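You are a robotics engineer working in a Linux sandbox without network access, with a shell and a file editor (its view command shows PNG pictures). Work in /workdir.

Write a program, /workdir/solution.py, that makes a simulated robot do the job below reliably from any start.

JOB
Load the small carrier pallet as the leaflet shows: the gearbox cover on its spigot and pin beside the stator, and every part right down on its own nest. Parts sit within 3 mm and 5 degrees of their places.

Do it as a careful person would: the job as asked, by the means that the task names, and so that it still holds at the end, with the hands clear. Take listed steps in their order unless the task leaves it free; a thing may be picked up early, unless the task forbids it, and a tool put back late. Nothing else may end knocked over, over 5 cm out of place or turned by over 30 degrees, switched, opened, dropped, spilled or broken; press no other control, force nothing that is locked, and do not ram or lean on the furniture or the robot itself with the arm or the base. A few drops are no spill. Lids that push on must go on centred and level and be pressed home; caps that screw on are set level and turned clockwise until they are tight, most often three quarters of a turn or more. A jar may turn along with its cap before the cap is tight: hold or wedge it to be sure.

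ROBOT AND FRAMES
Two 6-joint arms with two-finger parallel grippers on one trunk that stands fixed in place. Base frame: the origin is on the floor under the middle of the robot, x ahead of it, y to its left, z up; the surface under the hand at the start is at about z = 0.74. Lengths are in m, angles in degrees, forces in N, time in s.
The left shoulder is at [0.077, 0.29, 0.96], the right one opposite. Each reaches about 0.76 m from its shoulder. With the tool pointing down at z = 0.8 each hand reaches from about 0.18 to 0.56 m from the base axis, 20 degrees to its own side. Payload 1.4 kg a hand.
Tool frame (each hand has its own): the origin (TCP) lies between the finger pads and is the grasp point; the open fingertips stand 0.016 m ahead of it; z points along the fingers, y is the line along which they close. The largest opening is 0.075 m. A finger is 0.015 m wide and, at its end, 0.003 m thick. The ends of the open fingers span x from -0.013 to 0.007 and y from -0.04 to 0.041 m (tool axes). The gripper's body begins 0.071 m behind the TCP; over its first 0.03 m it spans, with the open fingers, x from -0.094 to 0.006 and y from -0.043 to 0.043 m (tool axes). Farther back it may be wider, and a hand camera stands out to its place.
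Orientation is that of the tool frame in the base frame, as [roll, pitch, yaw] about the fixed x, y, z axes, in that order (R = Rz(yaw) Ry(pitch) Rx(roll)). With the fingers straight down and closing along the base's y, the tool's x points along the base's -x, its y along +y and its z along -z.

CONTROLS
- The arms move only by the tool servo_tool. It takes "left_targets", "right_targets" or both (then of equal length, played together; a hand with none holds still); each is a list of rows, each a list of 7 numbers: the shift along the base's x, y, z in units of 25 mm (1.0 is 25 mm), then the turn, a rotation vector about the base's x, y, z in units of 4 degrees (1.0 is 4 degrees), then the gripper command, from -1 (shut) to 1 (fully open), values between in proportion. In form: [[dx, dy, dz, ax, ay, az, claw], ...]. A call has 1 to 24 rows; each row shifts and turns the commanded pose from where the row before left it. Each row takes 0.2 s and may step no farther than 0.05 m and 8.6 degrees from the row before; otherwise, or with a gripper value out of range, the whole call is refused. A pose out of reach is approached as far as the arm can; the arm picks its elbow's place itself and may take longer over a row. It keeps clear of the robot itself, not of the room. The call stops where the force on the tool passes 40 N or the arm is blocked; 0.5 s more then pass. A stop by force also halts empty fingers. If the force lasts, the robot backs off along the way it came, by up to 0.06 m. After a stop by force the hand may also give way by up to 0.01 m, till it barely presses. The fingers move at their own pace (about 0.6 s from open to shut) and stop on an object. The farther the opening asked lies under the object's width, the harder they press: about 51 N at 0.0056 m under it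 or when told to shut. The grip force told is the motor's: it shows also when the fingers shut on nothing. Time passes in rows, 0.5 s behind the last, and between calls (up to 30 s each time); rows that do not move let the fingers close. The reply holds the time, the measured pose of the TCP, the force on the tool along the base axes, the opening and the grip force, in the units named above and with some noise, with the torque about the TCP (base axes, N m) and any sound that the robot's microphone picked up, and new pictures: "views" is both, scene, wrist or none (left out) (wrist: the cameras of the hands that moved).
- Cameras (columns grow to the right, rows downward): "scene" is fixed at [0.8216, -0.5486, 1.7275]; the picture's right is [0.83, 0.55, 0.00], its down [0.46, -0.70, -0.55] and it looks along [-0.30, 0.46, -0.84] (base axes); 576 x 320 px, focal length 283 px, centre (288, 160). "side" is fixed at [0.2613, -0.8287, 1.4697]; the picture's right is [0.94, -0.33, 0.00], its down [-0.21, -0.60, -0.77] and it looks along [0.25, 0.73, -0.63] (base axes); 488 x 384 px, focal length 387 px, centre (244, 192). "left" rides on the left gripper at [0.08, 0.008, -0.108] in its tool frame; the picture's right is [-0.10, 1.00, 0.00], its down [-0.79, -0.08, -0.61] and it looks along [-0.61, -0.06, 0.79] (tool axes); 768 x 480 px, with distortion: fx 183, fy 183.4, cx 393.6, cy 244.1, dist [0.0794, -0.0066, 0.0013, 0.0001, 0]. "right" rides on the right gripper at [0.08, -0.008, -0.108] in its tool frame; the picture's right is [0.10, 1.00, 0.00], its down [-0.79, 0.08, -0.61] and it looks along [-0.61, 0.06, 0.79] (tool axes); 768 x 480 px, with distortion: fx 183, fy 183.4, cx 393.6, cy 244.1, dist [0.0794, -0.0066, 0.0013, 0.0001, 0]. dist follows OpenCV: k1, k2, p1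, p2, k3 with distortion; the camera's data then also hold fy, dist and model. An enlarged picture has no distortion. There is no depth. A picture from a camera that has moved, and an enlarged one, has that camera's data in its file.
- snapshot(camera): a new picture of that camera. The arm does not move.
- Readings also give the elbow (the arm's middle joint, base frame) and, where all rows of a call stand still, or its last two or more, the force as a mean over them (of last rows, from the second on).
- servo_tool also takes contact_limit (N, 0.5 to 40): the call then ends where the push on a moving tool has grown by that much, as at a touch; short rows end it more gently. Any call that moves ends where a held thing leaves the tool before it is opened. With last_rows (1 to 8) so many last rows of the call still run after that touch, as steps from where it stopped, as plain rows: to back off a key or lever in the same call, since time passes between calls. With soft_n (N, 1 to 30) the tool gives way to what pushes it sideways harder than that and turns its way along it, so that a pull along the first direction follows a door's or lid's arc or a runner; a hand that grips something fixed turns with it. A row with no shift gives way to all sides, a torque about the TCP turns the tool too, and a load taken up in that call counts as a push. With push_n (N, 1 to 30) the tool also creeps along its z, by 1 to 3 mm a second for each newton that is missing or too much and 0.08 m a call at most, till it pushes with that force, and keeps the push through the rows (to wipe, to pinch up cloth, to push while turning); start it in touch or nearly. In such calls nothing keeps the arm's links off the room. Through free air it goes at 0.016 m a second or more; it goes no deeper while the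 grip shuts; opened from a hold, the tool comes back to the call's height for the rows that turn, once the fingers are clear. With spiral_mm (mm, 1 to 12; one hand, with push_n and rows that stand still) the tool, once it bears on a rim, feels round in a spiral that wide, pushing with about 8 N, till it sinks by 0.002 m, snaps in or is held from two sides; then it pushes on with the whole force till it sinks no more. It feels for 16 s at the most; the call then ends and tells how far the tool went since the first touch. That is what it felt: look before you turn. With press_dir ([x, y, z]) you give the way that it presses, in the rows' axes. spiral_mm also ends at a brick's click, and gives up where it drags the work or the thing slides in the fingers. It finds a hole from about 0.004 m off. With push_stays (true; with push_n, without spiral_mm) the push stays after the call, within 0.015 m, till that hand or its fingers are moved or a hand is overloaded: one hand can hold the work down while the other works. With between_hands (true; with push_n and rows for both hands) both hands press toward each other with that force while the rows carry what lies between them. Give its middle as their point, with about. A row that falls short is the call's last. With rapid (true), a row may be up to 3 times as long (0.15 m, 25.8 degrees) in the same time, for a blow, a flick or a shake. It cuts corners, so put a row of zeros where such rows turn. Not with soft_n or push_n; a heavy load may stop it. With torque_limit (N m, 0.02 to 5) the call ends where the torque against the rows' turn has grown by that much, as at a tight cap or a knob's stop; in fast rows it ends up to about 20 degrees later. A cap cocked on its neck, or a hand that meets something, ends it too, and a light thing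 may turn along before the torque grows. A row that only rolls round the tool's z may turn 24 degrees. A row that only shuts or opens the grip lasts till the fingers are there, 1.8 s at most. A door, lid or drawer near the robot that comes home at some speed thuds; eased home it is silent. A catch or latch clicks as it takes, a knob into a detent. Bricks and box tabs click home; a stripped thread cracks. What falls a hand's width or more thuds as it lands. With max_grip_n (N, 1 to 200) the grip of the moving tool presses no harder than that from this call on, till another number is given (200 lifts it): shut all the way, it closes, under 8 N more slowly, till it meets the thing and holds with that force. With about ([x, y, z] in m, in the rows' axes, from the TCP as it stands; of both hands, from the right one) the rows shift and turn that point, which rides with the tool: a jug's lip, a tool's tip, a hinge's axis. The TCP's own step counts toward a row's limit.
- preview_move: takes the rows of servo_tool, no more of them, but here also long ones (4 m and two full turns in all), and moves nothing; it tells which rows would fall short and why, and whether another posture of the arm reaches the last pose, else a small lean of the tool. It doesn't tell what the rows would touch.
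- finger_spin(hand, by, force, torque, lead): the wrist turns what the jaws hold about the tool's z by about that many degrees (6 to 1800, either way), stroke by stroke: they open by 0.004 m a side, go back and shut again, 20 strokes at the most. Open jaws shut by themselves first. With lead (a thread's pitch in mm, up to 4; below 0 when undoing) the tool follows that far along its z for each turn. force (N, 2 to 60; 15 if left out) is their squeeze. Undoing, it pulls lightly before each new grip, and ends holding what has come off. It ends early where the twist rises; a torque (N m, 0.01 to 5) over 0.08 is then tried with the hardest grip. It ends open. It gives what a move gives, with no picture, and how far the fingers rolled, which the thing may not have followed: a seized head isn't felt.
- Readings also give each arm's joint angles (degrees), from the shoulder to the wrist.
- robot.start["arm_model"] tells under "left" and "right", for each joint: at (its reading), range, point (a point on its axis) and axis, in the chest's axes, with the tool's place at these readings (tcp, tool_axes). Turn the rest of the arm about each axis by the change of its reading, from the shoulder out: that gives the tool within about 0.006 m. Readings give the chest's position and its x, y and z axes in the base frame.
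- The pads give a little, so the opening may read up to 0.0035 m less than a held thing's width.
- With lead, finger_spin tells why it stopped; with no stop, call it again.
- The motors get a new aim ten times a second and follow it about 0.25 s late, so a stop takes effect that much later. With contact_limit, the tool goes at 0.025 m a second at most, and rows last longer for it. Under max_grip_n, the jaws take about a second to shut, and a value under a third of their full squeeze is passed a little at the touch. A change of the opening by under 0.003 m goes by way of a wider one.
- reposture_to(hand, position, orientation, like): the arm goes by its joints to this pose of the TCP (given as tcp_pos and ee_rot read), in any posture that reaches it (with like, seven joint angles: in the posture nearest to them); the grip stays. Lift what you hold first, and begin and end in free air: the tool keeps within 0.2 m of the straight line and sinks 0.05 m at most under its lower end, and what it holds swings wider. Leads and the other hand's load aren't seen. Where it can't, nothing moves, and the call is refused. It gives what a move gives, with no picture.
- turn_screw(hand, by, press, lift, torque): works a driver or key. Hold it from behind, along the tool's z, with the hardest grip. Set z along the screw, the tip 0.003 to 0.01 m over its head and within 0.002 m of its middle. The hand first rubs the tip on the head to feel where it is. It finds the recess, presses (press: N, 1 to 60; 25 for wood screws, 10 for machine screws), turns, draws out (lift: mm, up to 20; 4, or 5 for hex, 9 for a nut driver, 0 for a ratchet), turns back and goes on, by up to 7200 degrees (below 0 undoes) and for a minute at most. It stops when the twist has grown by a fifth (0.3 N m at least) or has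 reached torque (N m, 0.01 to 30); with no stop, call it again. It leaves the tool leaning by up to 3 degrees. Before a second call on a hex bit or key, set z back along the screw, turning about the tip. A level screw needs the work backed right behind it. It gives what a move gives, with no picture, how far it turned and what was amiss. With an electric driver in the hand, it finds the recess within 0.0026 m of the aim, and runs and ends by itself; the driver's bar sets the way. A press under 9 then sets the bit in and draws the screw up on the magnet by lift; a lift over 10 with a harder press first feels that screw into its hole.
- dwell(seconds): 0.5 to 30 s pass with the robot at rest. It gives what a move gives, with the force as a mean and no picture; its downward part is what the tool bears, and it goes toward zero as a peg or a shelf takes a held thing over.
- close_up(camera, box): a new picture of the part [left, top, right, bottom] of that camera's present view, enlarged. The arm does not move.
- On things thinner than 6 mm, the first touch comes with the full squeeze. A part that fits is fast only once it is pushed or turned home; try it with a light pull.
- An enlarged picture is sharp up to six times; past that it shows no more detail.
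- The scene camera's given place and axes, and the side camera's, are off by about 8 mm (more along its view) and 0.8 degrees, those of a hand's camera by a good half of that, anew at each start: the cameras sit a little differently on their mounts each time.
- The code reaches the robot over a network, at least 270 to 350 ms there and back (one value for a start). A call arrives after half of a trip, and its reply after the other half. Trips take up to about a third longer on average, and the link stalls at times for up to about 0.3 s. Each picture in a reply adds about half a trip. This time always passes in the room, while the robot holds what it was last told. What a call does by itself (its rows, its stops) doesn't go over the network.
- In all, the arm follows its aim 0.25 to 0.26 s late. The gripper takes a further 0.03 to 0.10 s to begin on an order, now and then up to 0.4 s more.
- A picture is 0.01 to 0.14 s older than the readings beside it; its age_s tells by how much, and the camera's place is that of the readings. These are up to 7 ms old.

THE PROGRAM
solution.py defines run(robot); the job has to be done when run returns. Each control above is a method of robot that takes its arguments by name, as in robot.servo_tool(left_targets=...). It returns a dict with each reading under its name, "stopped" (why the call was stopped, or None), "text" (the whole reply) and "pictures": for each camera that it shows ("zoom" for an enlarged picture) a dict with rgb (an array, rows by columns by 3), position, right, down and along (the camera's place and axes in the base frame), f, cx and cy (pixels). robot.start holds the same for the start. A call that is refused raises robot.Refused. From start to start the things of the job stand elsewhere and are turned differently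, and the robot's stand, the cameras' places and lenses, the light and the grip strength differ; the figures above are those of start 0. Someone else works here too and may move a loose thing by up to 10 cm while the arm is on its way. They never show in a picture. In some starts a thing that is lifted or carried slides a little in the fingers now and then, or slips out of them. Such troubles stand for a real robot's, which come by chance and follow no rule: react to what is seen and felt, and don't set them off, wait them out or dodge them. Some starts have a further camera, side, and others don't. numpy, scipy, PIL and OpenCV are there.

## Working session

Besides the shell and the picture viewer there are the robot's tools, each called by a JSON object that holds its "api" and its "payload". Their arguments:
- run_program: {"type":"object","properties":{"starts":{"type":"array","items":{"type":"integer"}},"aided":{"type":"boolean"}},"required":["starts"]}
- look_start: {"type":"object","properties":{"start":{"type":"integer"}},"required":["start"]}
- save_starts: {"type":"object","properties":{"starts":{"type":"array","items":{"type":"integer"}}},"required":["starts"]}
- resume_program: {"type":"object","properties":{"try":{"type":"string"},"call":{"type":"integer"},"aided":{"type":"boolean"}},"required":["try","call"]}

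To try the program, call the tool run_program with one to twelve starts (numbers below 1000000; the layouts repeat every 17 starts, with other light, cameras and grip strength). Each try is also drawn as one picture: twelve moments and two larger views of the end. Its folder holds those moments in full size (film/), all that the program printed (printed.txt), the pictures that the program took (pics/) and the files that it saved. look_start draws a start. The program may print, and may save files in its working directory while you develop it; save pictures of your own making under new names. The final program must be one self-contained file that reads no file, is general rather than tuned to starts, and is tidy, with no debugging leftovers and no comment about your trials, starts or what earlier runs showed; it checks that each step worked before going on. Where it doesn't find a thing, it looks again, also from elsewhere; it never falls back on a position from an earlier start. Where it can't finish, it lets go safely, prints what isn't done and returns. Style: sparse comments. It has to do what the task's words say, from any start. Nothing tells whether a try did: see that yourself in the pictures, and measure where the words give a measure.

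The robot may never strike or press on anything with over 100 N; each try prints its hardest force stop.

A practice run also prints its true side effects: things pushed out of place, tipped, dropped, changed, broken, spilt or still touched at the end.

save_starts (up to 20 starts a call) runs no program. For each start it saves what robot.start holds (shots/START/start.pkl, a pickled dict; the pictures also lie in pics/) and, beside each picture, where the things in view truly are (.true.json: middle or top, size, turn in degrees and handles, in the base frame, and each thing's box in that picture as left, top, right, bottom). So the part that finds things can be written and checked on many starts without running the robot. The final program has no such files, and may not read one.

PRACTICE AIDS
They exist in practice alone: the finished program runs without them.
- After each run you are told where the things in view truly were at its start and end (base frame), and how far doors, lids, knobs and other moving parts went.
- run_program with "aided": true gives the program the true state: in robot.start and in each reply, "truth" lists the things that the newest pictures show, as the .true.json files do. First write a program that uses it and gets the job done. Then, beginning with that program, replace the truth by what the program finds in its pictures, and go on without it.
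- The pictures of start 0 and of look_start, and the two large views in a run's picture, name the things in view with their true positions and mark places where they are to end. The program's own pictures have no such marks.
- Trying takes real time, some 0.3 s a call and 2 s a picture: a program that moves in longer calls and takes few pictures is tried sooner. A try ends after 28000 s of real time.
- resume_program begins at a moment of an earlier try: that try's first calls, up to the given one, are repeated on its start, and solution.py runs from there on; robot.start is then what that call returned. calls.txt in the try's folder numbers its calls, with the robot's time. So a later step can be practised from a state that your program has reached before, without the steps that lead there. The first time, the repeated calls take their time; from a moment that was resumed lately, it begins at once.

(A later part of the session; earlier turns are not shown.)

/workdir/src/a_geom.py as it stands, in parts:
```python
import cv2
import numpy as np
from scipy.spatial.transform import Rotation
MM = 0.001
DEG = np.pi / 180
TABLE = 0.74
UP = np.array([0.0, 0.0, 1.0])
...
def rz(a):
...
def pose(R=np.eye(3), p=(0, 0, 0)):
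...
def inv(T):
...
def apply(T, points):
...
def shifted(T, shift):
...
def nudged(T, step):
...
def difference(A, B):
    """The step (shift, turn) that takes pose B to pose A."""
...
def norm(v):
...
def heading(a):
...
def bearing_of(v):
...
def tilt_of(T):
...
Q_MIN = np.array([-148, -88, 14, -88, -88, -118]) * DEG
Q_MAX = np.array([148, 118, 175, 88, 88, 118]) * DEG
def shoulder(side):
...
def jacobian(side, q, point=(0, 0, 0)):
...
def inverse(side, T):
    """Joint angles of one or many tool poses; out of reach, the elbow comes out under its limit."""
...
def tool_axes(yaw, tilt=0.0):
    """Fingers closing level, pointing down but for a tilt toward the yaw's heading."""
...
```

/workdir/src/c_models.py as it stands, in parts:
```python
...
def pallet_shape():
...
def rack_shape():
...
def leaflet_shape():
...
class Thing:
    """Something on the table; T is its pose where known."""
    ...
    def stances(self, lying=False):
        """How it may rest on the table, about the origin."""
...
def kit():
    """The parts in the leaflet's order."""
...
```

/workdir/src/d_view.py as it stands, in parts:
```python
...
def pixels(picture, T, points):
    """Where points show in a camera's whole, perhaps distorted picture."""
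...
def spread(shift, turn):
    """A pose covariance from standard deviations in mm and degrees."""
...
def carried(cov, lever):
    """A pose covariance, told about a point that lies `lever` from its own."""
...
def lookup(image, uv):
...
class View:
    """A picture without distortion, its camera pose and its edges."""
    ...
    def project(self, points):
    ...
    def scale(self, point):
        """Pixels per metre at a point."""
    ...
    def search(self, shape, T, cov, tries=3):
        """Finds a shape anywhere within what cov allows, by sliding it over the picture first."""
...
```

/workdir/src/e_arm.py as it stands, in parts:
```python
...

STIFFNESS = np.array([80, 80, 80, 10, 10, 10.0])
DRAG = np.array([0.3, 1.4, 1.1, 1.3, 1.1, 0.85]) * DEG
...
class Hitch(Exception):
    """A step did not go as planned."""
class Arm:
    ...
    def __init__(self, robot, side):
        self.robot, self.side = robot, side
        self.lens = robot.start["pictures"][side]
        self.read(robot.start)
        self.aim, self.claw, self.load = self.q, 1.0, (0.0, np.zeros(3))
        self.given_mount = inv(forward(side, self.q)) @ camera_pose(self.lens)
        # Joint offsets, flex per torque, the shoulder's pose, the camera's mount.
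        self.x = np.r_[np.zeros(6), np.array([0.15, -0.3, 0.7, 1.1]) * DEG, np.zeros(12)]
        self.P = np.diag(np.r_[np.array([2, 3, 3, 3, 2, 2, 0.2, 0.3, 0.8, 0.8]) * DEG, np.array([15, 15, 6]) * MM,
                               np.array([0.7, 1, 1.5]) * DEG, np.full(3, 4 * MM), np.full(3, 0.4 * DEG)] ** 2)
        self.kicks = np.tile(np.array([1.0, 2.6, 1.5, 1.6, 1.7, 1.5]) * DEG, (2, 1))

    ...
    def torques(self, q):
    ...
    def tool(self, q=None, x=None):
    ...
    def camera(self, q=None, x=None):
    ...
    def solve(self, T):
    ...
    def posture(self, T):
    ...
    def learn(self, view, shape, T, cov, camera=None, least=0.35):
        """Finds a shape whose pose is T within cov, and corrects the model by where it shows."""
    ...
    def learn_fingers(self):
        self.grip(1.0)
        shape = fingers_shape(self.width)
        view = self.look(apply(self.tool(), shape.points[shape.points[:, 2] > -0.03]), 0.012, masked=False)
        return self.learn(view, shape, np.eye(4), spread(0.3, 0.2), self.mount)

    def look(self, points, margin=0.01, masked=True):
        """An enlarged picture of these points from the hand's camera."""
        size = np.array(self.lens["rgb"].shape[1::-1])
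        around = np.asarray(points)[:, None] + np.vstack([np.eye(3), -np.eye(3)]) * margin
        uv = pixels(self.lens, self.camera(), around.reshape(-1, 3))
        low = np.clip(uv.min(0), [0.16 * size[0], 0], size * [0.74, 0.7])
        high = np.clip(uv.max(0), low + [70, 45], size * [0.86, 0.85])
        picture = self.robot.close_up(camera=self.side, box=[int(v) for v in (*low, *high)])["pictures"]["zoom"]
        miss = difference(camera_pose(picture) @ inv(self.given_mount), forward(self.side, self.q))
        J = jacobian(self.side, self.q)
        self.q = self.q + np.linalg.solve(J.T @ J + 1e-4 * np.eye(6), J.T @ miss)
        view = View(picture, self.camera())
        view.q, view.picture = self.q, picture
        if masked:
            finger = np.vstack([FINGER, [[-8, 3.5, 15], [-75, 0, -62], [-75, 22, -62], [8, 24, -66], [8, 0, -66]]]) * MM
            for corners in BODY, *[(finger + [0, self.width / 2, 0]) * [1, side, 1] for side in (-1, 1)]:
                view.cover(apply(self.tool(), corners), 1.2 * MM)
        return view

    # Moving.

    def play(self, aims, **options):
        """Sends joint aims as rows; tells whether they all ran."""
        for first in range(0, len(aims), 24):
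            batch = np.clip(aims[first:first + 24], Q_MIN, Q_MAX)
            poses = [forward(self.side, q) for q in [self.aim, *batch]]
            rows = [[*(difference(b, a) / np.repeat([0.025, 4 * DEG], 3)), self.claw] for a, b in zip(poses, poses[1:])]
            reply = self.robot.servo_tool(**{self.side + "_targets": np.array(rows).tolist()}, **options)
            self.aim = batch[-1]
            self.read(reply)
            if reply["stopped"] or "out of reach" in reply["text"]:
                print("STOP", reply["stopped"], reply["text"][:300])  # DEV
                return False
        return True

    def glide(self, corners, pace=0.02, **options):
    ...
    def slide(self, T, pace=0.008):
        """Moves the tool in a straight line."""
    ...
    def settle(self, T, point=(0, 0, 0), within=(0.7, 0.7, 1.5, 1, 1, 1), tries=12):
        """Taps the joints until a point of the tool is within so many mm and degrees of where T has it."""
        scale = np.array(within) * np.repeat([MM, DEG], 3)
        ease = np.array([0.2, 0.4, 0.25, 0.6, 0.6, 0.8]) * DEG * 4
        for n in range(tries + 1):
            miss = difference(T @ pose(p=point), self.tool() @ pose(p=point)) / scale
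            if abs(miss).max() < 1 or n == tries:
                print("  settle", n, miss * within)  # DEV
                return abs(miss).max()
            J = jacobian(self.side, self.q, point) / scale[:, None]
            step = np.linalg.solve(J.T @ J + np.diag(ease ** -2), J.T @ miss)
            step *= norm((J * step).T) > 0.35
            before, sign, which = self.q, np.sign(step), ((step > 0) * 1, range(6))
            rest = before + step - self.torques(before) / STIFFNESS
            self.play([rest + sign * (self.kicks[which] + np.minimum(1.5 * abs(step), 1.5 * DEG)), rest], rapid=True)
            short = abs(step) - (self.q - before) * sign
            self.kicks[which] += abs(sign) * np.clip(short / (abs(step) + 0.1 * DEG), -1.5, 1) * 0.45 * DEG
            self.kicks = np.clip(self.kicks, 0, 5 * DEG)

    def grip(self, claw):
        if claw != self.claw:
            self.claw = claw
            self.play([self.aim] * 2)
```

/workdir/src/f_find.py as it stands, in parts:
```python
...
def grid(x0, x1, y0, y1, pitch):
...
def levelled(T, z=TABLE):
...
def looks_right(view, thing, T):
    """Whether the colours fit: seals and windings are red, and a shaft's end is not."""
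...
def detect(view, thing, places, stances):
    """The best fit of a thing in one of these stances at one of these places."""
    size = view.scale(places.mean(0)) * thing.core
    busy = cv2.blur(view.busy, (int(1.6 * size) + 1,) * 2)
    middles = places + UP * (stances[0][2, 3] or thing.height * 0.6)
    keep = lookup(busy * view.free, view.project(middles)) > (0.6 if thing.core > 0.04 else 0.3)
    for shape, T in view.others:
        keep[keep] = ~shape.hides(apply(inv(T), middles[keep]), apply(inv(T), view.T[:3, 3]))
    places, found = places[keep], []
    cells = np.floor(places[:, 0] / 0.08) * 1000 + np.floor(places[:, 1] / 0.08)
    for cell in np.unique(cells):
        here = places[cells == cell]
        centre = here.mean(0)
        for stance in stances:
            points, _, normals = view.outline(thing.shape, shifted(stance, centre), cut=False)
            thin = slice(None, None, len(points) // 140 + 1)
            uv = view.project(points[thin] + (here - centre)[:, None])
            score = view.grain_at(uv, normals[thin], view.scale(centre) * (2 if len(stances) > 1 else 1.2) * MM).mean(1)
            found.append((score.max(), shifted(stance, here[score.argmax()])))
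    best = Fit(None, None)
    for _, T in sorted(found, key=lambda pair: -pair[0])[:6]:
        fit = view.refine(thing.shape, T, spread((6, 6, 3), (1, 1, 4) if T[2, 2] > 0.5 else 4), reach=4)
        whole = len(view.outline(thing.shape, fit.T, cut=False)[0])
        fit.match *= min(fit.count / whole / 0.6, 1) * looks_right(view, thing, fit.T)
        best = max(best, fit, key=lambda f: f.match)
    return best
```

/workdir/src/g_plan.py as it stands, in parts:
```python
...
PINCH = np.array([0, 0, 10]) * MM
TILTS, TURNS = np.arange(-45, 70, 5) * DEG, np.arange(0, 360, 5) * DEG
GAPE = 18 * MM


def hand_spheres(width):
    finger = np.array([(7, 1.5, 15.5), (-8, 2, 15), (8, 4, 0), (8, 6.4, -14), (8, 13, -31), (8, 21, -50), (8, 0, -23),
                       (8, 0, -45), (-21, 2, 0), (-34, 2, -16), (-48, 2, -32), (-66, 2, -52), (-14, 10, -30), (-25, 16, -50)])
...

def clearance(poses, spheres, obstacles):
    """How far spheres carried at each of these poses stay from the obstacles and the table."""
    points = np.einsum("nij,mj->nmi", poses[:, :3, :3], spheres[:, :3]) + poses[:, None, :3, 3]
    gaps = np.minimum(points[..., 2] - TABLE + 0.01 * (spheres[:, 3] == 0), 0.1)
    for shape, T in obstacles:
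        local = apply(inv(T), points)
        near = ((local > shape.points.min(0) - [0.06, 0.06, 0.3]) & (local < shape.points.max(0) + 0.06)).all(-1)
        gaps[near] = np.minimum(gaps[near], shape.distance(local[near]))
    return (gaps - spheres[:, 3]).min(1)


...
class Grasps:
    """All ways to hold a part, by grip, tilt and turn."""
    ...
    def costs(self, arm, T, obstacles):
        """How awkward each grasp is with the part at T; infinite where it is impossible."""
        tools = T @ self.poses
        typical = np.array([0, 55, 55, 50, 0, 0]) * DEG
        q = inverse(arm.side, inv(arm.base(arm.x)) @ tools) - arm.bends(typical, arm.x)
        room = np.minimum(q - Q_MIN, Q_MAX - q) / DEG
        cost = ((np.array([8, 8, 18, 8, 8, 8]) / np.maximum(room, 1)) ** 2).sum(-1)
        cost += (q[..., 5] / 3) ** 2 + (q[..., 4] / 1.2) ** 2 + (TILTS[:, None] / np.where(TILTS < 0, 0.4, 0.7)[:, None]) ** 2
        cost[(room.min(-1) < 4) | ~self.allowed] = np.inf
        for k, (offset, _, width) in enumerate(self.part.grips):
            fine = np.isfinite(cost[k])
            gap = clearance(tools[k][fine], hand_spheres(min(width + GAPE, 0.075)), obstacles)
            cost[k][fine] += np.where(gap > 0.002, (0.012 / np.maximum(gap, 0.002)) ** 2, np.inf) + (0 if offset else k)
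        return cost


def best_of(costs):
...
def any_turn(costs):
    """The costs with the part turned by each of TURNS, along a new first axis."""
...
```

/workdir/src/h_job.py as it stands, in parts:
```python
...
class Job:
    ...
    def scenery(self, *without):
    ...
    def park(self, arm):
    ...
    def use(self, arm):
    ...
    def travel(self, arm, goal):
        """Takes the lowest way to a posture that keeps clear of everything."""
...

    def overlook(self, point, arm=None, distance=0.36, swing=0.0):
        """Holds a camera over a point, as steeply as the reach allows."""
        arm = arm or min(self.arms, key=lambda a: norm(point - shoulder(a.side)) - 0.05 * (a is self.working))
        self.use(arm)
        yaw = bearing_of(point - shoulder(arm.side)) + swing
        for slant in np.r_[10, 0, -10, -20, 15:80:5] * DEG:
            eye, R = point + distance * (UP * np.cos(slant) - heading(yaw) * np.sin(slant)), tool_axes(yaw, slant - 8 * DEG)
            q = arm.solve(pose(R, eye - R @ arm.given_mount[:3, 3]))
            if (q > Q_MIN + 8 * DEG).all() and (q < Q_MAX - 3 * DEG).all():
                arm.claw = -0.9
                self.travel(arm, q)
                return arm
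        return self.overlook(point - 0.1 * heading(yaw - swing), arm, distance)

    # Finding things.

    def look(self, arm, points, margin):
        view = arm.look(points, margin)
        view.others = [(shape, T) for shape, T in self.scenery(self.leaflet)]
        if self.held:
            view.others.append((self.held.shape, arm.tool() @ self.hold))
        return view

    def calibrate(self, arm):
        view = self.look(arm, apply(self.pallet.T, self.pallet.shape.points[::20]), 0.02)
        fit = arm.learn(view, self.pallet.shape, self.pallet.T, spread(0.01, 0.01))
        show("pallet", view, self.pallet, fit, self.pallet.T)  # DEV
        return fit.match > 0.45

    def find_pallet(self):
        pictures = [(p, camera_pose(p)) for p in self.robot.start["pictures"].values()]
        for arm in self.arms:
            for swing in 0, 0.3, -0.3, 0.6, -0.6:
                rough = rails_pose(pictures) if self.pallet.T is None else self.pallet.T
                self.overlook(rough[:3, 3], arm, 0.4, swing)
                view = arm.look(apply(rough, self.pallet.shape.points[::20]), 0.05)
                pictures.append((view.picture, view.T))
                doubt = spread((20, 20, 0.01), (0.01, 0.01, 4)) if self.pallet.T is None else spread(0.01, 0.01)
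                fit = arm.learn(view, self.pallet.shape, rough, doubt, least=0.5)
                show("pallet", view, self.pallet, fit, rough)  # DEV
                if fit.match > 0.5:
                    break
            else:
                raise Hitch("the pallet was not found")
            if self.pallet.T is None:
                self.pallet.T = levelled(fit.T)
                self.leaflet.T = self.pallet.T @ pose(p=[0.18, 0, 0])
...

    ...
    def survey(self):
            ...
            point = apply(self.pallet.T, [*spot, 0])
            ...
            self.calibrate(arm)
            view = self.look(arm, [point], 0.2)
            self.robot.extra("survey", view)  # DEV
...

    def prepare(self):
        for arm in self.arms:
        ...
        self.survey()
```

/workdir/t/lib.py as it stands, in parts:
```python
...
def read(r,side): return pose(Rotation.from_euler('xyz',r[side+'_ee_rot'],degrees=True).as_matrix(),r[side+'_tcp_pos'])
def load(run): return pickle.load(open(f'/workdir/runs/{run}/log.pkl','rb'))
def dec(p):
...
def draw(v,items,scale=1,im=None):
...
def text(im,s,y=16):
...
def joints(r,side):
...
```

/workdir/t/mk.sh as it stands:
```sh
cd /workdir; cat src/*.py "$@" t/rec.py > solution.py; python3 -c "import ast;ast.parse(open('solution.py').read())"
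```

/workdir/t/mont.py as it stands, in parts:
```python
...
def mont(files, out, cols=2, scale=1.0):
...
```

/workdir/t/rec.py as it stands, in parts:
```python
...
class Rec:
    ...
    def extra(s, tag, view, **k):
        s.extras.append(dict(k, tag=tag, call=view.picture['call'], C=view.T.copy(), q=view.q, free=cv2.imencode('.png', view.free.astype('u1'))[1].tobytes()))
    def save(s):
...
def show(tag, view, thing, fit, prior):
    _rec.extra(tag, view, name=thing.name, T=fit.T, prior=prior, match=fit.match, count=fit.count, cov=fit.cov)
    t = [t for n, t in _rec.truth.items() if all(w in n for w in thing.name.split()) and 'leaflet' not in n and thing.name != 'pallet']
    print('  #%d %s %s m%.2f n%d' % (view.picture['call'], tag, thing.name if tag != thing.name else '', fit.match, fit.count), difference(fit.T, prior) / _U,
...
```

```bash
cd /workdir && cat >> t/lib.py <<'E'
THINGS={t.name:t for t in kit()+[Thing("pallet", pallet_shape()),Thing("rack", rack_shape(), period=180)]}
def extras(run):
    L=load(run);E=pickle.load(open(f'/workdir/runs/{run}/extras.pkl','rb'))
    for e in E: e['pic']=L[e['call']][2]['pictures']['zoom'];e['truth']=L[e['call']][2].get('truth');e['run']=run
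    return E
def xview(e):
    v=View(dec(e['pic']),e['C']);v.free=cv2.imdecode(np.frombuffer(e['free'],'u1'),0).astype('f4');v.q=e['q']
    v.others=[(THINGS[n].shape,T) for n,T in e.get('others',[]) if n in THINGS];return v
def rundir(s): return s if '_' in s else sorted(glob.glob(f'/workdir/runs/*_start{s}'))[-1].split('/')[-1]
E
cat > t/x.py <<'E'
exec(open('/workdir/t/lib.py').read())
# x.py cols scale run:call,call ...
ims=[]
for a in sys.argv[3:]:
  r,cs=a.split(':');r=rundir(r);E=extras(r);L=load(r)
  for c in cs.split(','):
    raw=c.endswith('r');c=int(c.strip('r'));im=dec(list(L[c][2]['pictures'].values())[0])['rgb'][...,::-1].copy()
    for e in E:
        if e['call']==c and not raw:
            v=xview(e);cv2.drawContours(im,cv2.findContours(v.free.astype('u1'),cv2.RETR_LIST,cv2.CHAIN_APPROX_SIMPLE)[0],-1,(0,200,0))
            if 'name' in e and e['name'] in THINGS: draw(v,[(THINGS[e['name']].shape,e['T'])],im=im)
    ims.append(text(np.ascontiguousarray(im[::-1,::-1]),a.split(':')[0]+' #%d'%c))
mont(ims,'/workdir/t/a.png',int(sys.argv[1]),float(sys.argv[2]))
E
grep -B1 -A3 STOP runs/011_start6/out.txt | cut -c1-250; python3 t/x.py 3 .55 4:15,19,23,30 3:12,37
```

```text
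  #9 pallet m0.77 n1472 [0. 0. -0. 0. -0. 0.]
STOP stopped in row 14 (right hand): the force on the tool passed its limit at 40 N (the readings are from after the stop); the commanded pose is now the measured one clock: 32.2
left_tcp_pos: [0.2035, 0.5105, 1.062]
left_ee_rot: [179.0, 15.3, -124.9]
left_force: [0.3, 0.0, -0.2]
```

View /workdir/t/a.png

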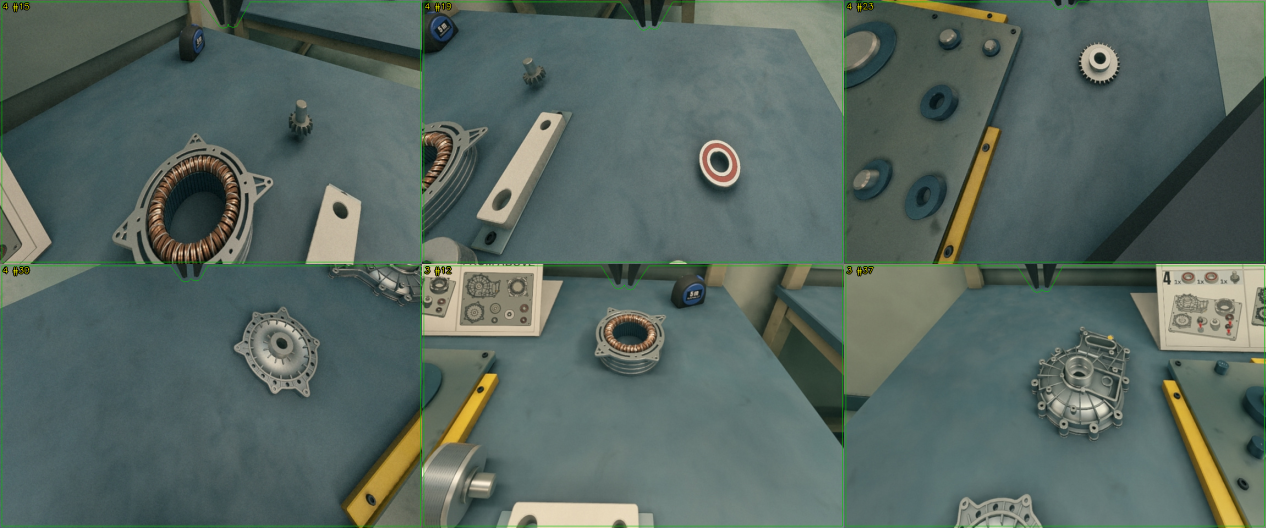

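```bash
cd /workdir && cat > t/an8.py <<'E'
exec(open('/workdir/t/lib.py').read())
np.set_printoptions(precision=2)
L=load('011_start3')
for n,k,r,_ in L:
    if n=='close_up' and r['pictures']['zoom']['f']<480: p=r['pictures']['zoom'];print(k['box'],p['f'],p['cx'],p['cy'],end='; ')
L=load('011_start6')
for i,(n,k,r,_) in enumerate(L):
    if r.get('stopped'): print(np.array(k['right_targets'])[:,:6],r['right_joint angles'],r['right_tcp_pos'],r['left_tcp_pos'])
for e in extras('011_start3'):
    if e['tag']=='survey' and e['call'] in(12,37):
        v=xview(e);nm={12:'stator',37:'cover'}[e['call']];t=[t for t in L[0][2]['truth'] if nm in t['name']]
        th=THINGS[nm];T={12:pose(rz(73*DEG),[.744,-.349,.74]),37:pose(rz(70*DEG),[.666,.375,.74])}[e['call']]
        f=v.search(th.shape,T,spread((8,8,2),(1,1,3)));size=v.scale(T[:3,3])*th.core
        print(nm,f.match,f.T[:3,3],v.faint,lookup(cv2.blur(v.busy,(int(1.6*size),)*2),v.project(f.T[None,:3,3]+UP*.025)),looks_right(v,th,f.T),v.scale(np.array([.54,.05,.74])),v.scale(T[:3,3]))
E
python3 t/an8.py
```

```text
[196, 0, 660, 220] 332.6 334.4 403.3; [144, 0, 550, 223] 375.1 462.7 454.9; [264, 0, 511, 239] 405.1 396.3 491.0; [492, 65, 660, 273] 451.5 -23.0 410.5; [276, 0, 525, 234] 414.3 369.7 502.2; [254, 0, 532, 215] 453.1 385.3 549.2; [122, 0, 301, 256] 379.6 722.2 455.8; [273, 0, 509, 227] 428.1 389.5 518.9; [266, 0, 502, 249] 387.4 402.6 469.6; [[-0.14  0.04  0.3   0.45  0.04 -0.13]
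 [ 1.22 -0.99  0.   -0.11 -0.93 -0.81]
 [ 0.65 -0.95 -0.11  0.01 -0.15 -0.76]
 [ 0.6  -1.   -0.12  0.   -0.15 -0.76]
 [ 0.54 -1.05 -0.12 -0.   -0.15 -0.76]
 [ 0.48 -1.09 -0.12 -0.01 -0.15 -0.76]
 [ 0.41 -1.13 -0.12 -0.02 -0.15 -0.76]
 [ 0.35 -1.17 -0.13 -0.03 -0.15 -0.76]
 [ 0.28 -1.2  -0.13 -0.04 -0.15 -0.76]
 [ 0.21 -1.22 -0.13 -0.05 -0.14 -0.76]
 [ 0.13 -1.25 -0.13 -0.06 -0.14 -0.76]
 [ 0.05 -1.26 -0.13 -0.06 -0.14 -0.76]
 [-0.01 -0.89 -0.09 -0.05 -0.09 -0.53]
 [-0.02 -0.38 -0.04 -0.02 -0.04 -0.23]] [-11.4, 56.3, 0.0, 27.5, 69.5, 90.4, -0.7] [0.5942, -0.4091, 0.9585] [0.2035, 0.5105, 1.062]
stator 0.7880494169456342 [ 0.75 -0.35  0.74] 0.013920177 [0.98] True 2142.8323617283513 1067.4812452637282
cover 0.6579071428327223 [0.67 0.37 0.73] 0.014306479 [0.86] True 2387.906765432392 1211.5233746992424
```

```bash
cd /workdir && cat >> t/lib.py <<'E'
def aims(run,side):
    L=load(run);C=read(L[0][2],side);o=[]
    for i,(n,k,r,_) in enumerate(L):
        if side+'_targets' in k and n=='servo_tool':
            for row in np.array(k[side+'_targets']): C=nudged(C,row[:6]*np.repeat([.025,4*DEG],3))
            if r['stopped']: C=read(r,side)
            o.append((i,inverse(side,C),joints(r,side),np.r_[r[side+'_force'],r[side+'_moment']],r))
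    return o
E
cat > t/an9.py <<'E'
exec(open('/workdir/t/lib.py').read())
from scipy.optimize import least_squares
np.set_printoptions(precision=2)
D=[(s,*x[1:4]) for r in('010_start3','010_start6','011_start3','011_start4','011_start9') for s in('left','right') for x in aims(r,s)]+[('right',*x[1:4]) for r in('009_start1','009_start7') for x in aims(r,'right')[-7:-2]]
J=[jacobian(d[0],d[2]) for d in D]
for d in D[-10:]: print(d[2][2]/DEG-13.8,(d[1]-d[2])/DEG,d[3])
def res(x):
    W=np.diag([1,1,1,x[7],x[7],x[7]])
    return np.array([(-W@np.linalg.solve(W@j@j.T@W+x[6]**2*np.eye(6),W@j@(x[:6]*(d[1]-d[2])))-d[3])*[1,1,1,10,10,10] for d,j in zip(D,J)]).ravel()
r=least_squares(res,[80,80,80,10,10,10,.02,1],loss='soft_l1');print(r.x,r.x[6],r.fun.reshape(-1,6).std(0),np.array([d[3] for d in D]).std(0))
E
python3 t/an9.py
```

```text
31.78690464536837 [-0.06  1.78 -1.83 -0.28  0.08  1.13] [-17.     3.2    1.2   -0.06   0.05   0.09]
21.6200562485166 [-0.07  1.91 -1.66  0.36  0.04  0.85] [-11.8    1.6    0.2   -0.05  -0.01   0.08]
13.128504336136157 [-0.07  0.78  1.83  0.07  0.12  0.9 ] [ 2.6  -0.9   1.7  -0.05 -0.04  0.01]
8.496037956765345 [-0.07  0.27  1.46 -0.27  0.16  0.9 ] [-7.4   1.4  -0.7  -0.07 -0.07  0.05]
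3.504692763137939 [ 0.02 -0.32  2.46 -0.99  0.2   0.88] [-2.1   0.7   0.7  -0.09 -0.04  0.02]
31.516072993336376 [ 0.11  1.77 -1.56 -0.6   0.63  0.31] [-10.7    2.6    1.6    0.02   0.06   0.04]
19.687921967295967 [0.01 1.17 0.27 0.28 0.6  0.3 ] [-15.1    3.5   -1.2    0.04  -0.12   0.07]
16.907554598772727 [-0.06  1.45 -1.95  0.73  0.53  0.31] [-11.2    2.1   -0.4    0.04  -0.05   0.03]
9.49024902946217 [ 0.03 -0.11  0.47 -0.58  0.57  0.29] [ 5.5  -1.4   1.3   0.01  0.07  0.04]
7.788895676542715 [ 0.02  0.33 -1.83 -0.31  0.59  0.28] [-18.7    3.8   -3.4   -0.02  -0.08   0.02]
[ 55.95 -13.39 152.98 -20.95 -50.41  -0.29  -0.09  -0.  ] -0.0906077929383835 [4.76 2.1  1.62 0.56 0.8  0.44] [6.12 2.54 2.53 0.06 0.08 0.04]
```

```bash
cd /workdir && cat > t/ed.py <<'E'
def ed(f,*pairs):
    f='/workdir/'+f;s=open(f).read()
    for a,b in zip(pairs[::2],pairs[1::2]):
        if isinstance(a,tuple):
            i=s.index(a[0]);j=s.index(a[1],i+1) if a[1] else len(s);s=s[:i]+b+s[j:]
        else:
            assert s.count(a)==1,(s.count(a),a);s=s.replace(a,b)
    open(f,'w').write(s)
E
python3 - <<'E'
exec(open('/workdir/t/ed.py').read())
ed('src/f_find.py',('    size = view.scale(places','    for shape, T in view.others'),'''    middles = places + UP * (stances[0][2, 3] or thing.height * 0.6)
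    busy = cv2.blur(view.busy, (9, 9)) * view.free
    around = [0.7 * thing.core * heading(a) for a in np.arange(0, 360, 45) * DEG]
    keep = np.mean([lookup(busy, view.project(middles + off)) for off in around], 0) > (0.55 if thing.core > 0.04 else 0.2)
''')
E
cat > t/det.py <<'E'
exec(open('/workdir/t/lib.py').read())
np.set_printoptions(precision=0)
FULL={'cover':'small gearbox cover','stator':'small wound stator','rotor':'finished rotor','gear':'small drive gear','shield':'small end shield','wide bearing':'wide sealed bearing','narrow bearing':'narrow sealed bearing','pinion':'pinion shaft'}
for r in sys.argv[1:]:
    r=rundir(r);E=extras(r);tr={t['name']:t for x in load(r)[::-1] for t in x[2].get('truth') or []}
    P=[e for e in E if e['tag']=='pallet'][-1]['prior'];places=apply(P,grid(-0.42,0.36,-0.66,0.66,0.0018))
    for e in E:
        if e['tag']!='survey': continue
        v=xview(e);v.others=[(THINGS['pallet'].shape,P),(leaflet_shape(),P@pose(p=[.18,0,0]))];o='';t0=time.time()
        for n in ['rack',*FULL]:
            th=THINGS[n];t=tr.get(FULL.get(n));ly=bool(t and t['tilt']>45);st=th.stances(ly);k=2 if len(st)>1 else 1
            f=detect(v,th,places[::k,::k].reshape(-1,3),st)
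            vis=t and lookup(v.free,v.project(np.array([t['centre']])))[0]>.5
            d=norm(apply(f.T,[0,0,th.height/2])[:2]-t['centre'][:2])*1000 if t and f.T is not None else 999
            if vis or f.match>.4: o+=' %s%s %.2f%s'%(n[:4],'' if vis else '(out)',f.match,'' if not t else ' ok%d'%d if d<35 else ' XX')
            if d<35 or n=='rack' and f.match>.5: v.others.append((th.shape,f.T))
        print(r[-2:],e['call'],o,'%.0fs'%(time.time()-t0))
E
python3 t/det.py 3 4 6 9
```

```text
t3 12  stat 0.79 ok2 roto 0.49 ok3 gear(out) 0.43 XX 15s
t3 19  rack(out) 0.65 roto 0.40 ok8 gear 0.77 ok5 wide 0.78 ok2 narr 0.55 ok5 pini 0.75 ok4 8s
t3 28  roto 0.65 ok2 gear(out) 0.43 XX wide 0.80 ok5 5s
t3 33  gear(out) 0.51 XX shie 0.67 ok3 pini(out) 0.47 XX 5s
t3 37  cove 0.66 ok25 pini(out) 0.47 XX 12s
t4 15  stat 0.50 ok18 pini 0.62 ok16 7s
t4 19  gear(out) 0.48 XX wide 0.83 ok19 pini 0.54 ok27 6s
t4 23  roto(out) 0.45 XX gear 0.67 ok8 pini(out) 0.50 XX 2s
t4 30  gear(out) 0.53 XX shie 0.68 ok7 pini(out) 0.46 XX 4s
t4 34  cove 0.43 ok16 4s
t6 12  rack(out) 0.41 stat 0.78 ok5 roto(out) 0.45 XX wide 0.81 ok9 14s
t6 20  rack(out) 0.42 roto 0.43 ok30 gear 0.49 XX wide(out) 0.61 XX narr 0.64 XX pini 0.38 XX 7s
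t6 28  rack(out) 0.50 roto 0.64 ok2 gear 0.77 ok0 narr 0.81 ok4 pini(out) 0.47 XX 7s
t6 36  gear(out) 0.60 XX shie 0.69 ok8 pini(out) 0.48 XX 7s
t6 40  rack(out) 0.41 cove 0.68 ok27 pini(out) 0.49 XX 12s
t9 12  stat 0.68 ok4 roto 0.73 ok1 gear(out) 0.45 XX 12s
t9 18  rack(out) 0.65 roto 0.60 ok1 gear(out) 0.54 XX wide 0.92 ok3 narr 0.89 ok3 pini 0.61 ok2 4s
t9 27  gear 0.66 ok5 pini(out) 0.55 XX 3s
t9 31  gear(out) 0.50 XX shie 0.64 ok12 pini(out) 0.43 XX 3s
t9 34  cove 0.59 ok29 gear(out) 0.42 XX 7s
```

```bash
cd /workdir && python3 - <<'E'
exec(open('/workdir/t/ed.py').read())
ed('src/e_arm.py',('    def look(self','        picture = self.robot.close_up'),'''    def look(self, points=None, margin=0.01, masked=True):
        """An enlarged picture from the hand's camera, of these points or else of all before the fingers."""
        centre = np.array([self.lens["cx"], self.lens["cy"]])
        low, high = centre + [-225, -230], centre + [225, 55]
        if points is not None:
            around = np.asarray(points)[:, None] + np.vstack([np.eye(3), -np.eye(3)]) * margin
            uv = pixels(self.lens, self.camera(), around.reshape(-1, 3))
            low = np.clip(uv.min(0), centre + [-300, -240], centre + [170, 60])
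            high = np.clip(uv.max(0), np.maximum(low + [70, 45], centre + [-170, -170]), centre + [300, 130])
''',
('''            if reply["stopped"] or''','        return True'),'''            if reply["stopped"] or "out of reach" in reply["text"]:
                print("STOP", reply["text"].split("clock")[0][:200], self.q / DEG)  # DEV
                self.aim = self.q
                return False
''',
'''    def grip(self, claw):
        if claw != self.claw:
            self.claw = claw
            self.play([self.aim] * 2)
''','''    def grip(self, opening):
        if opening != self.opening:
            self.opening = opening
            self.play([self.aim] * 3)
''',
'self.aim, self.claw, self.load = self.q, 1.0,','self.aim, self.opening, self.load = self.q, WIDEST,',
'self.grip(1.0)','self.grip(WIDEST)',
', self.claw] for a, b in',', claw] for a, b in',
'''        for first in range(0, len(aims), 24):''','''        claw = min(2 * self.opening / WIDEST - 1, 1)
        for first in range(0, len(aims), 24):''',
'STIFFNESS =','WIDEST = 75 * MM\nSTIFFNESS =',
'''                print("  settle", n, miss * within)  # DEV
''','''                if n > 7: print("  settle", n, miss * within)  # DEV
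''')
ed('src/g_plan.py','min(width + GAPE, 0.075)','min(width + GAPE, WIDEST)')
ed('src/h_job.py',('    def overlook(','    # Finding things'),'''    def overlook(self, point, arm=None, distance=0.36, swing=0, slant=10):
        """Aims a camera at a point, from as near the given slant as the reach allows."""
        arm = arm or min(self.arms, key=lambda a: norm(point - shoulder(a.side)) - 0.05 * (a is self.working))
        self.use(arm)
        outward = bearing_of(point - shoulder(arm.side))
        yaw = outward + swing * DEG
        for angle in np.array(sorted(range(-25, 65, 5), key=lambda a: abs(a - slant))) * DEG:
            eye, R = point + distance * (UP * np.cos(angle) - heading(yaw) * np.sin(angle)), tool_axes(yaw, angle - 8 * DEG)
            T = pose(R, eye - R @ arm.given_mount[:3, 3])
            q = arm.solve(T)
            if (q > Q_MIN + np.array([8, 8, 25, 8, 8, 8]) * DEG).all() and (q < Q_MAX - 4 * DEG).all() and T[2, 3] > TABLE + 0.13:
                arm.opening = 4 * MM
                self.travel(arm, q)
                return arm
        return self.overlook(point + 0.3 * (shoulder(arm.side) + 0.45 * heading(outward) - point) * [1, 1, 0], arm)

''',
'def look(self, arm, points, margin):','def look(self, arm, points=None, margin=0.015):',
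'''        return view

    def calibrate''','''        view.names = [(t.name, T) for t in [self.pallet, self.rack, *self.parts] for s, T in view.others if s is t.shape]  # DEV
        return view

    def calibrate''',
'''for p in self.robot.start["pictures"].values()]
        for arm in self.arms:
            for swing in 0, 0.3, -0.3, 0.6, -0.6:''','''for p in self.robot.start["pictures"].values()]
        for arm in self.arms:
            for swing in 0, 20, -20, 40, -40:''',
'''                arm.learn(view, self.pallet.shape, self.pallet.T, spread(0.01, 0.01))
''','''                arm.learn(view, self.pallet.shape, self.pallet.T, spread(0.01, 0.01))
            for distance, swing, slant in (0.45, 35, 50), (0.27, 0, 30), (0.45, -35, 50):
                self.overlook(self.pallet.T[:3, 3], arm, distance, swing, slant)
                self.calibrate(arm)
''',
'view = self.look(arm, [point], 0.2)','view = self.look(arm)',
'''    def prepare(self):''','''    # Moving parts.

    def plan(self, part):
        """The next move of a part: onto its nest if one grasp serves, else to a place for a new grasp."""
        grasps, obstacles, nest = Grasps(part), self.scenery(part), self.pallet.T @ part.nest
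        here = {arm: grasps.costs(arm, part.T, obstacles) for arm in self.arms}
        there = {arm: grasps.costs(arm, nest, obstacles) for arm in self.arms}
        moves = []

        def consider(arm, costs, target):
            cost, (turn, *index) = best_of(here[arm] + costs)
            moves.append(Move(cost, arm, grasps.poses[tuple(index)], part.grips[index[0], 2], target @ pose(rz(TURNS[turn]))))

        for arm in self.arms:
            consider(arm, there[arm][None] if part.period else any_turn(there[arm]), nest)
        ideal = min(c.min() for c in here.values()) + min(c.min() for c in there.values())
        if min(move.cost for move in moves) > ideal + REGRASP:
            skin = part.shape.skin()
            for spot in grid(-0.28, 0.11, -0.54, 0.55, 0.06).reshape(-1, 3):
                T = self.pallet.T @ pose(p=spot)
                turned = np.array([T @ pose(rz(a)) for a in TURNS])
                gaps = clearance(turned, np.c_[skin, 0 * skin[:, 0]], obstacles, floor=0)
                gaps[[(abs(apply(inv(self.pallet.T) @ S, skin)[:, :2]) > TABLE_HALF).any() for S in turned]] = 0
                if gaps.max() < 0.015:
                    continue
                at = {arm: any_turn(grasps.costs(arm, T, obstacles)) for arm in self.arms}
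                onward = np.min([(at[arm] + (there[arm] if part.period else there[arm].min(-1, keepdims=True))).min((1, 2, 3))
                                 for arm in self.arms], 0)
                onward = np.minimum(onward, onward.min() + 2 * REGRASP) + REGRASP
                onward += np.where(gaps > 0.015, (0.025 / np.maximum(gaps, MM)) ** 2, np.inf)
                for arm in self.arms:
                    consider(arm, at[arm] + onward[:, None, None, None], T)
        move = min(moves, key=lambda move: move.cost)
        print("plan", part.name, move.arm.side, "%.1f/%.1f" % (move.cost, ideal), "tilt %.0f" % (180 - tilt_of(move.grasp) / DEG), "w", move.width, apply(inv(self.pallet.T), move.target[:3, 3]) / MM, *[move.arm.solve(T @ move.grasp) // DEG for T in (part.T, move.target)])  # DEV
        if not np.isfinite(move.cost):
            raise Hitch("no grasp reaches it")
        return move

    def sight(self, arm, part):
        """Measures a part again where it was last seen."""
        view = self.look(arm, apply(part.T, part.shape.points[::5]))
        fit = view.search(part.shape, part.T, spread(4, (1.5, 1.5, 3)))
        show("sight", view, part, fit, part.T)  # DEV
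        if fit.match < 0.4:
            raise Hitch("it is not where it was")
        part.T = levelled(fit.T, fit.T[2, 3]) if tilt_of(part.T) < DEG else fit.T

    def inspect(self, arm):
        """Measures how the held part lies in the fingers."""
        part, T = self.held, arm.tool() @ self.hold
        view = self.look(arm, apply(T, part.shape.points[::5]), 0.008)
        T = arm.tool() @ self.hold
        fit = view.search(part.shape, T, carried(spread(2, 3), T[:3, 3] - apply(arm.tool(), PINCH)))
        show("held w%.1f" % (arm.width / MM), view, part, fit, T)  # DEV
        if fit.match < 0.35:
            raise Hitch("it does not show in the fingers")
        self.hold = inv(arm.tool()) @ fit.T

    def pick(self, part, move):
        arm = move.arm
        self.use(arm)
        arm.opening = min(move.width + GAPE, WIDEST)
        rise = apply(part.T, part.shape.points)[:, 2].max() - apply(part.T @ move.grasp, PINCH)[2] + 0.02
        self.travel(arm, arm.posture(shifted(part.T @ move.grasp, UP * (rise + 0.035))))
        self.calibrate(arm)
        self.sight(arm, part)
        T = part.T @ move.grasp
        arm.slide(shifted(T, UP * rise))
        arm.settle(shifted(T, UP * rise), PINCH, (2, 2, 5, 1.5, 1.5, 1.5))
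        self.sight(arm, part)
        T = part.T @ move.grasp
        arm.slide(shifted(T, UP * 0.003), 0.005)
        print("  slid", difference(T, arm.tool()) / _U)  # DEV
        arm.settle(T, PINCH, (1.2, 1.2, 1.2, 1, 1, 1))
        arm.grip(0)
        print("  shut", difference(T, arm.tool()) / _U, arm.width / MM)  # DEV
        self.held, self.hold = part, inv(arm.tool()) @ part.T
        arm.load = (part.weight, apply(self.hold, part.middle))
        T = shifted(arm.tool(), UP * 0.03)
        arm.slide(T, 0.005)
        print("  lifted", difference(T, arm.tool()) / _U, (arm.aim - arm.q) / DEG, arm.torques(arm.q) / STIFFNESS / DEG)  # DEV
        self.inspect(arm)

    def put(self, part, move):
        arm = move.arm
        entry = part.entry if move.target[2, 3] > TABLE + 0.005 else 0

        def over(height):
            return shifted(move.target, UP * height) @ inv(self.hold)

        self.travel(arm, arm.posture(over(entry + 0.03)))
        self.calibrate(arm)
        self.inspect(arm)
        arm.slide(over(entry + 0.01), 0.005)
        arm.settle(over(entry + 0.006), self.hold[:3, 3], (1.5, 1.5, 3, 1, 1, 1))
        self.calibrate(arm)
        self.inspect(arm)
        arm.settle(over(entry + 0.003), self.hold[:3, 3], (0.5, 0.5, 1.5, 0.7, 0.7, 0.4 if part.period else 2))
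        kicks = arm.kicks.copy()
        for height in np.arange(entry, -0.006, -0.003):
            arm.settle(over(height), self.hold[:3, 3], (1, 1, 1, 1, 1, 1), tries=2)
            print("   down %.0f" % (height / MM), difference(arm.tool() @ self.hold, move.target) / _U)  # DEV
        arm.kicks = kicks
        self.calibrate(arm)
        self.inspect(arm)
        print("  seated", difference(arm.tool() @ self.hold, move.target) / _U)  # DEV
        self.release(arm, 0.012)
        self.calibrate(arm)
        part.T = move.target
        self.sight(arm, part)

    def release(self, arm, gape):
        part = self.held
        part.T, self.held, arm.load = arm.tool() @ self.hold, None, (0.0, np.zeros(3))
        arm.play([arm.q])
        arm.grip(min(arm.width + gape, WIDEST))
        rise = apply(part.T, part.shape.points)[:, 2].max() - apply(arm.tool(), PINCH)[2] + 0.04
        arm.slide(shifted(arm.tool(), UP * rise), 0.006)

    def prepare(self):''')
ed('src/g_plan.py','GAPE = 18 * MM\n','''GAPE = 18 * MM
REGRASP = 5
TABLE_HALF = np.array([0.35, 0.61])
Move = namedtuple("Move", "cost arm grasp width target")
''','def clearance(poses, spheres, obstacles):','def clearance(poses, spheres, obstacles, floor=TABLE):','points[..., 2] - TABLE +','points[..., 2] - floor +')
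ed('src/a_geom.py','import cv2\n','from collections import namedtuple\n\nimport cv2\n')
ed('t/rec.py','q=view.q,','q=view.q, others=getattr(view,"names",[]),',"all(w in n for w","all(w in n.split() for w")
E
cat > t/e3.py <<'E'

def run(robot):
    job=Job(robot);job.prepare()
    for p in job.parts:
        try:
            for i in range(2):
                if p.T is None: break
                m=job.plan(p);job.pick(p,m);job.put(p,m)
                if m.target[2,3]>TABLE+.005: break
        except Hitch as h:
            print('HITCH',p.name,h)
            if job.held: job.release(job.working,.02)
    job.park(job.working)
E
sh t/mk.sh t/e3.py
```

```text
(no output)
```

{"api": "run_program", "payload": {"starts": [11,7], "aided": true}}

```text
start 11: the program ran to its end; ended at 625 s after 383 calls; force stops 1, the hardest at 40 N; side effects: none; picture: runs/012_start11/film.png
truly, at the start (base frame, m): small gearbox cover middle [0.623, 0.415, 0.763], turned -105.0 degrees; small wound stator middle [0.662, -0.33, 0.762], turned -93.0 degrees; small end shield middle [0.348, 0.305, 0.756], turned -140.0 degrees; small drive gear middle [0.323, -0.286, 0.753], turned -86.0 degrees; pinion shaft middle [0.389, -0.409, 0.77], turned 176.0 degrees; finished rotor middle [0.366, -0.162, 0.782], turned -56.0 degrees; wide sealed bearing middle [0.417, -0.285, 0.747], turned -39.0 degrees; narrow sealed bearing middle [0.435, -0.482, 0.745], turned 128.0 degrees; small carrier pallet middle [0.57, 0.0, 0.766], turned -90.0 degrees
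truly, at the end (base frame, m): small gearbox cover middle [0.626, 0.416, 0.763], turned -104.0 degrees; small wound stator middle [0.638, -0.104, 0.789], turned -89.0 degrees; small end shield middle [0.346, 0.383, 0.756], turned -137.0 degrees; small drive gear middle [0.518, 0.008, 0.783], turned -56.0 degrees; pinion shaft middle [0.389, -0.409, 0.77], turned 176.0 degrees; finished rotor middle [0.401, -0.152, 0.773], turned -23.0 degrees; wide sealed bearing middle [0.52, -0.148, 0.777], turned -20.0 degrees; narrow sealed bearing middle [0.456, -0.148, 0.775], turned 175.0 degrees
.  -21.  -25.] [-29.  90. -49. 115.  20. -23.]
HITCH pinion no grasp reaches it

start 7: the program ran to its end; ended at 640 s after 396 calls; force stops 1, the hardest at 40 N; side effects: none; picture: runs/012_start7/film.png
truly, at the start (base frame, m): small gearbox cover middle [0.617, 0.323, 0.763], turned -84.0 degrees; small wound stator middle [0.634, -0.513, 0.762], turned 13.0 degrees; small end shield middle [0.398, 0.247, 0.756], turned 145.0 degrees; small drive gear middle [0.458, -0.358, 0.753], turned 77.0 degrees; pinion shaft middle [0.426, -0.273, 0.77], turned -85.0 degrees; finished rotor middle [0.411, -0.515, 0.782], turned 125.0 degrees; wide sealed bearing middle [0.373, -0.186, 0.747], turned -178.0 degrees; narrow sealed bearing middle [0.377, -0.36, 0.745], turned -45.0 degrees; small carrier pallet middle [0.57, -0.05, 0.766], turned -90.0 degrees
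truly, at the end (base frame, m): small gearbox cover middle [0.603, 0.332, 0.763], turned -60.0 degrees; small wound stator middle [0.634, -0.513, 0.762], turned 13.0 degrees; small end shield middle [0.495, 0.068, 0.79], turned -88.0 degrees; small drive gear middle [0.518, -0.042, 0.783], turned 118.0 degrees; pinion shaft middle [0.301, -0.217, 0.756], turned 164.0 degrees; finished rotor middle [0.486, -0.12, 0.806], turned 176.0 degrees; wide sealed bearing middle [0.52, -0.198, 0.777], turned -167.0 degrees; narrow sealed bearing middle [0.456, -0.198, 0.775], turned -24.0 degrees
.   43.  113.] [-33.  90. -57. 111.  25. -22.]
HITCH pinion no grasp reaches it
```

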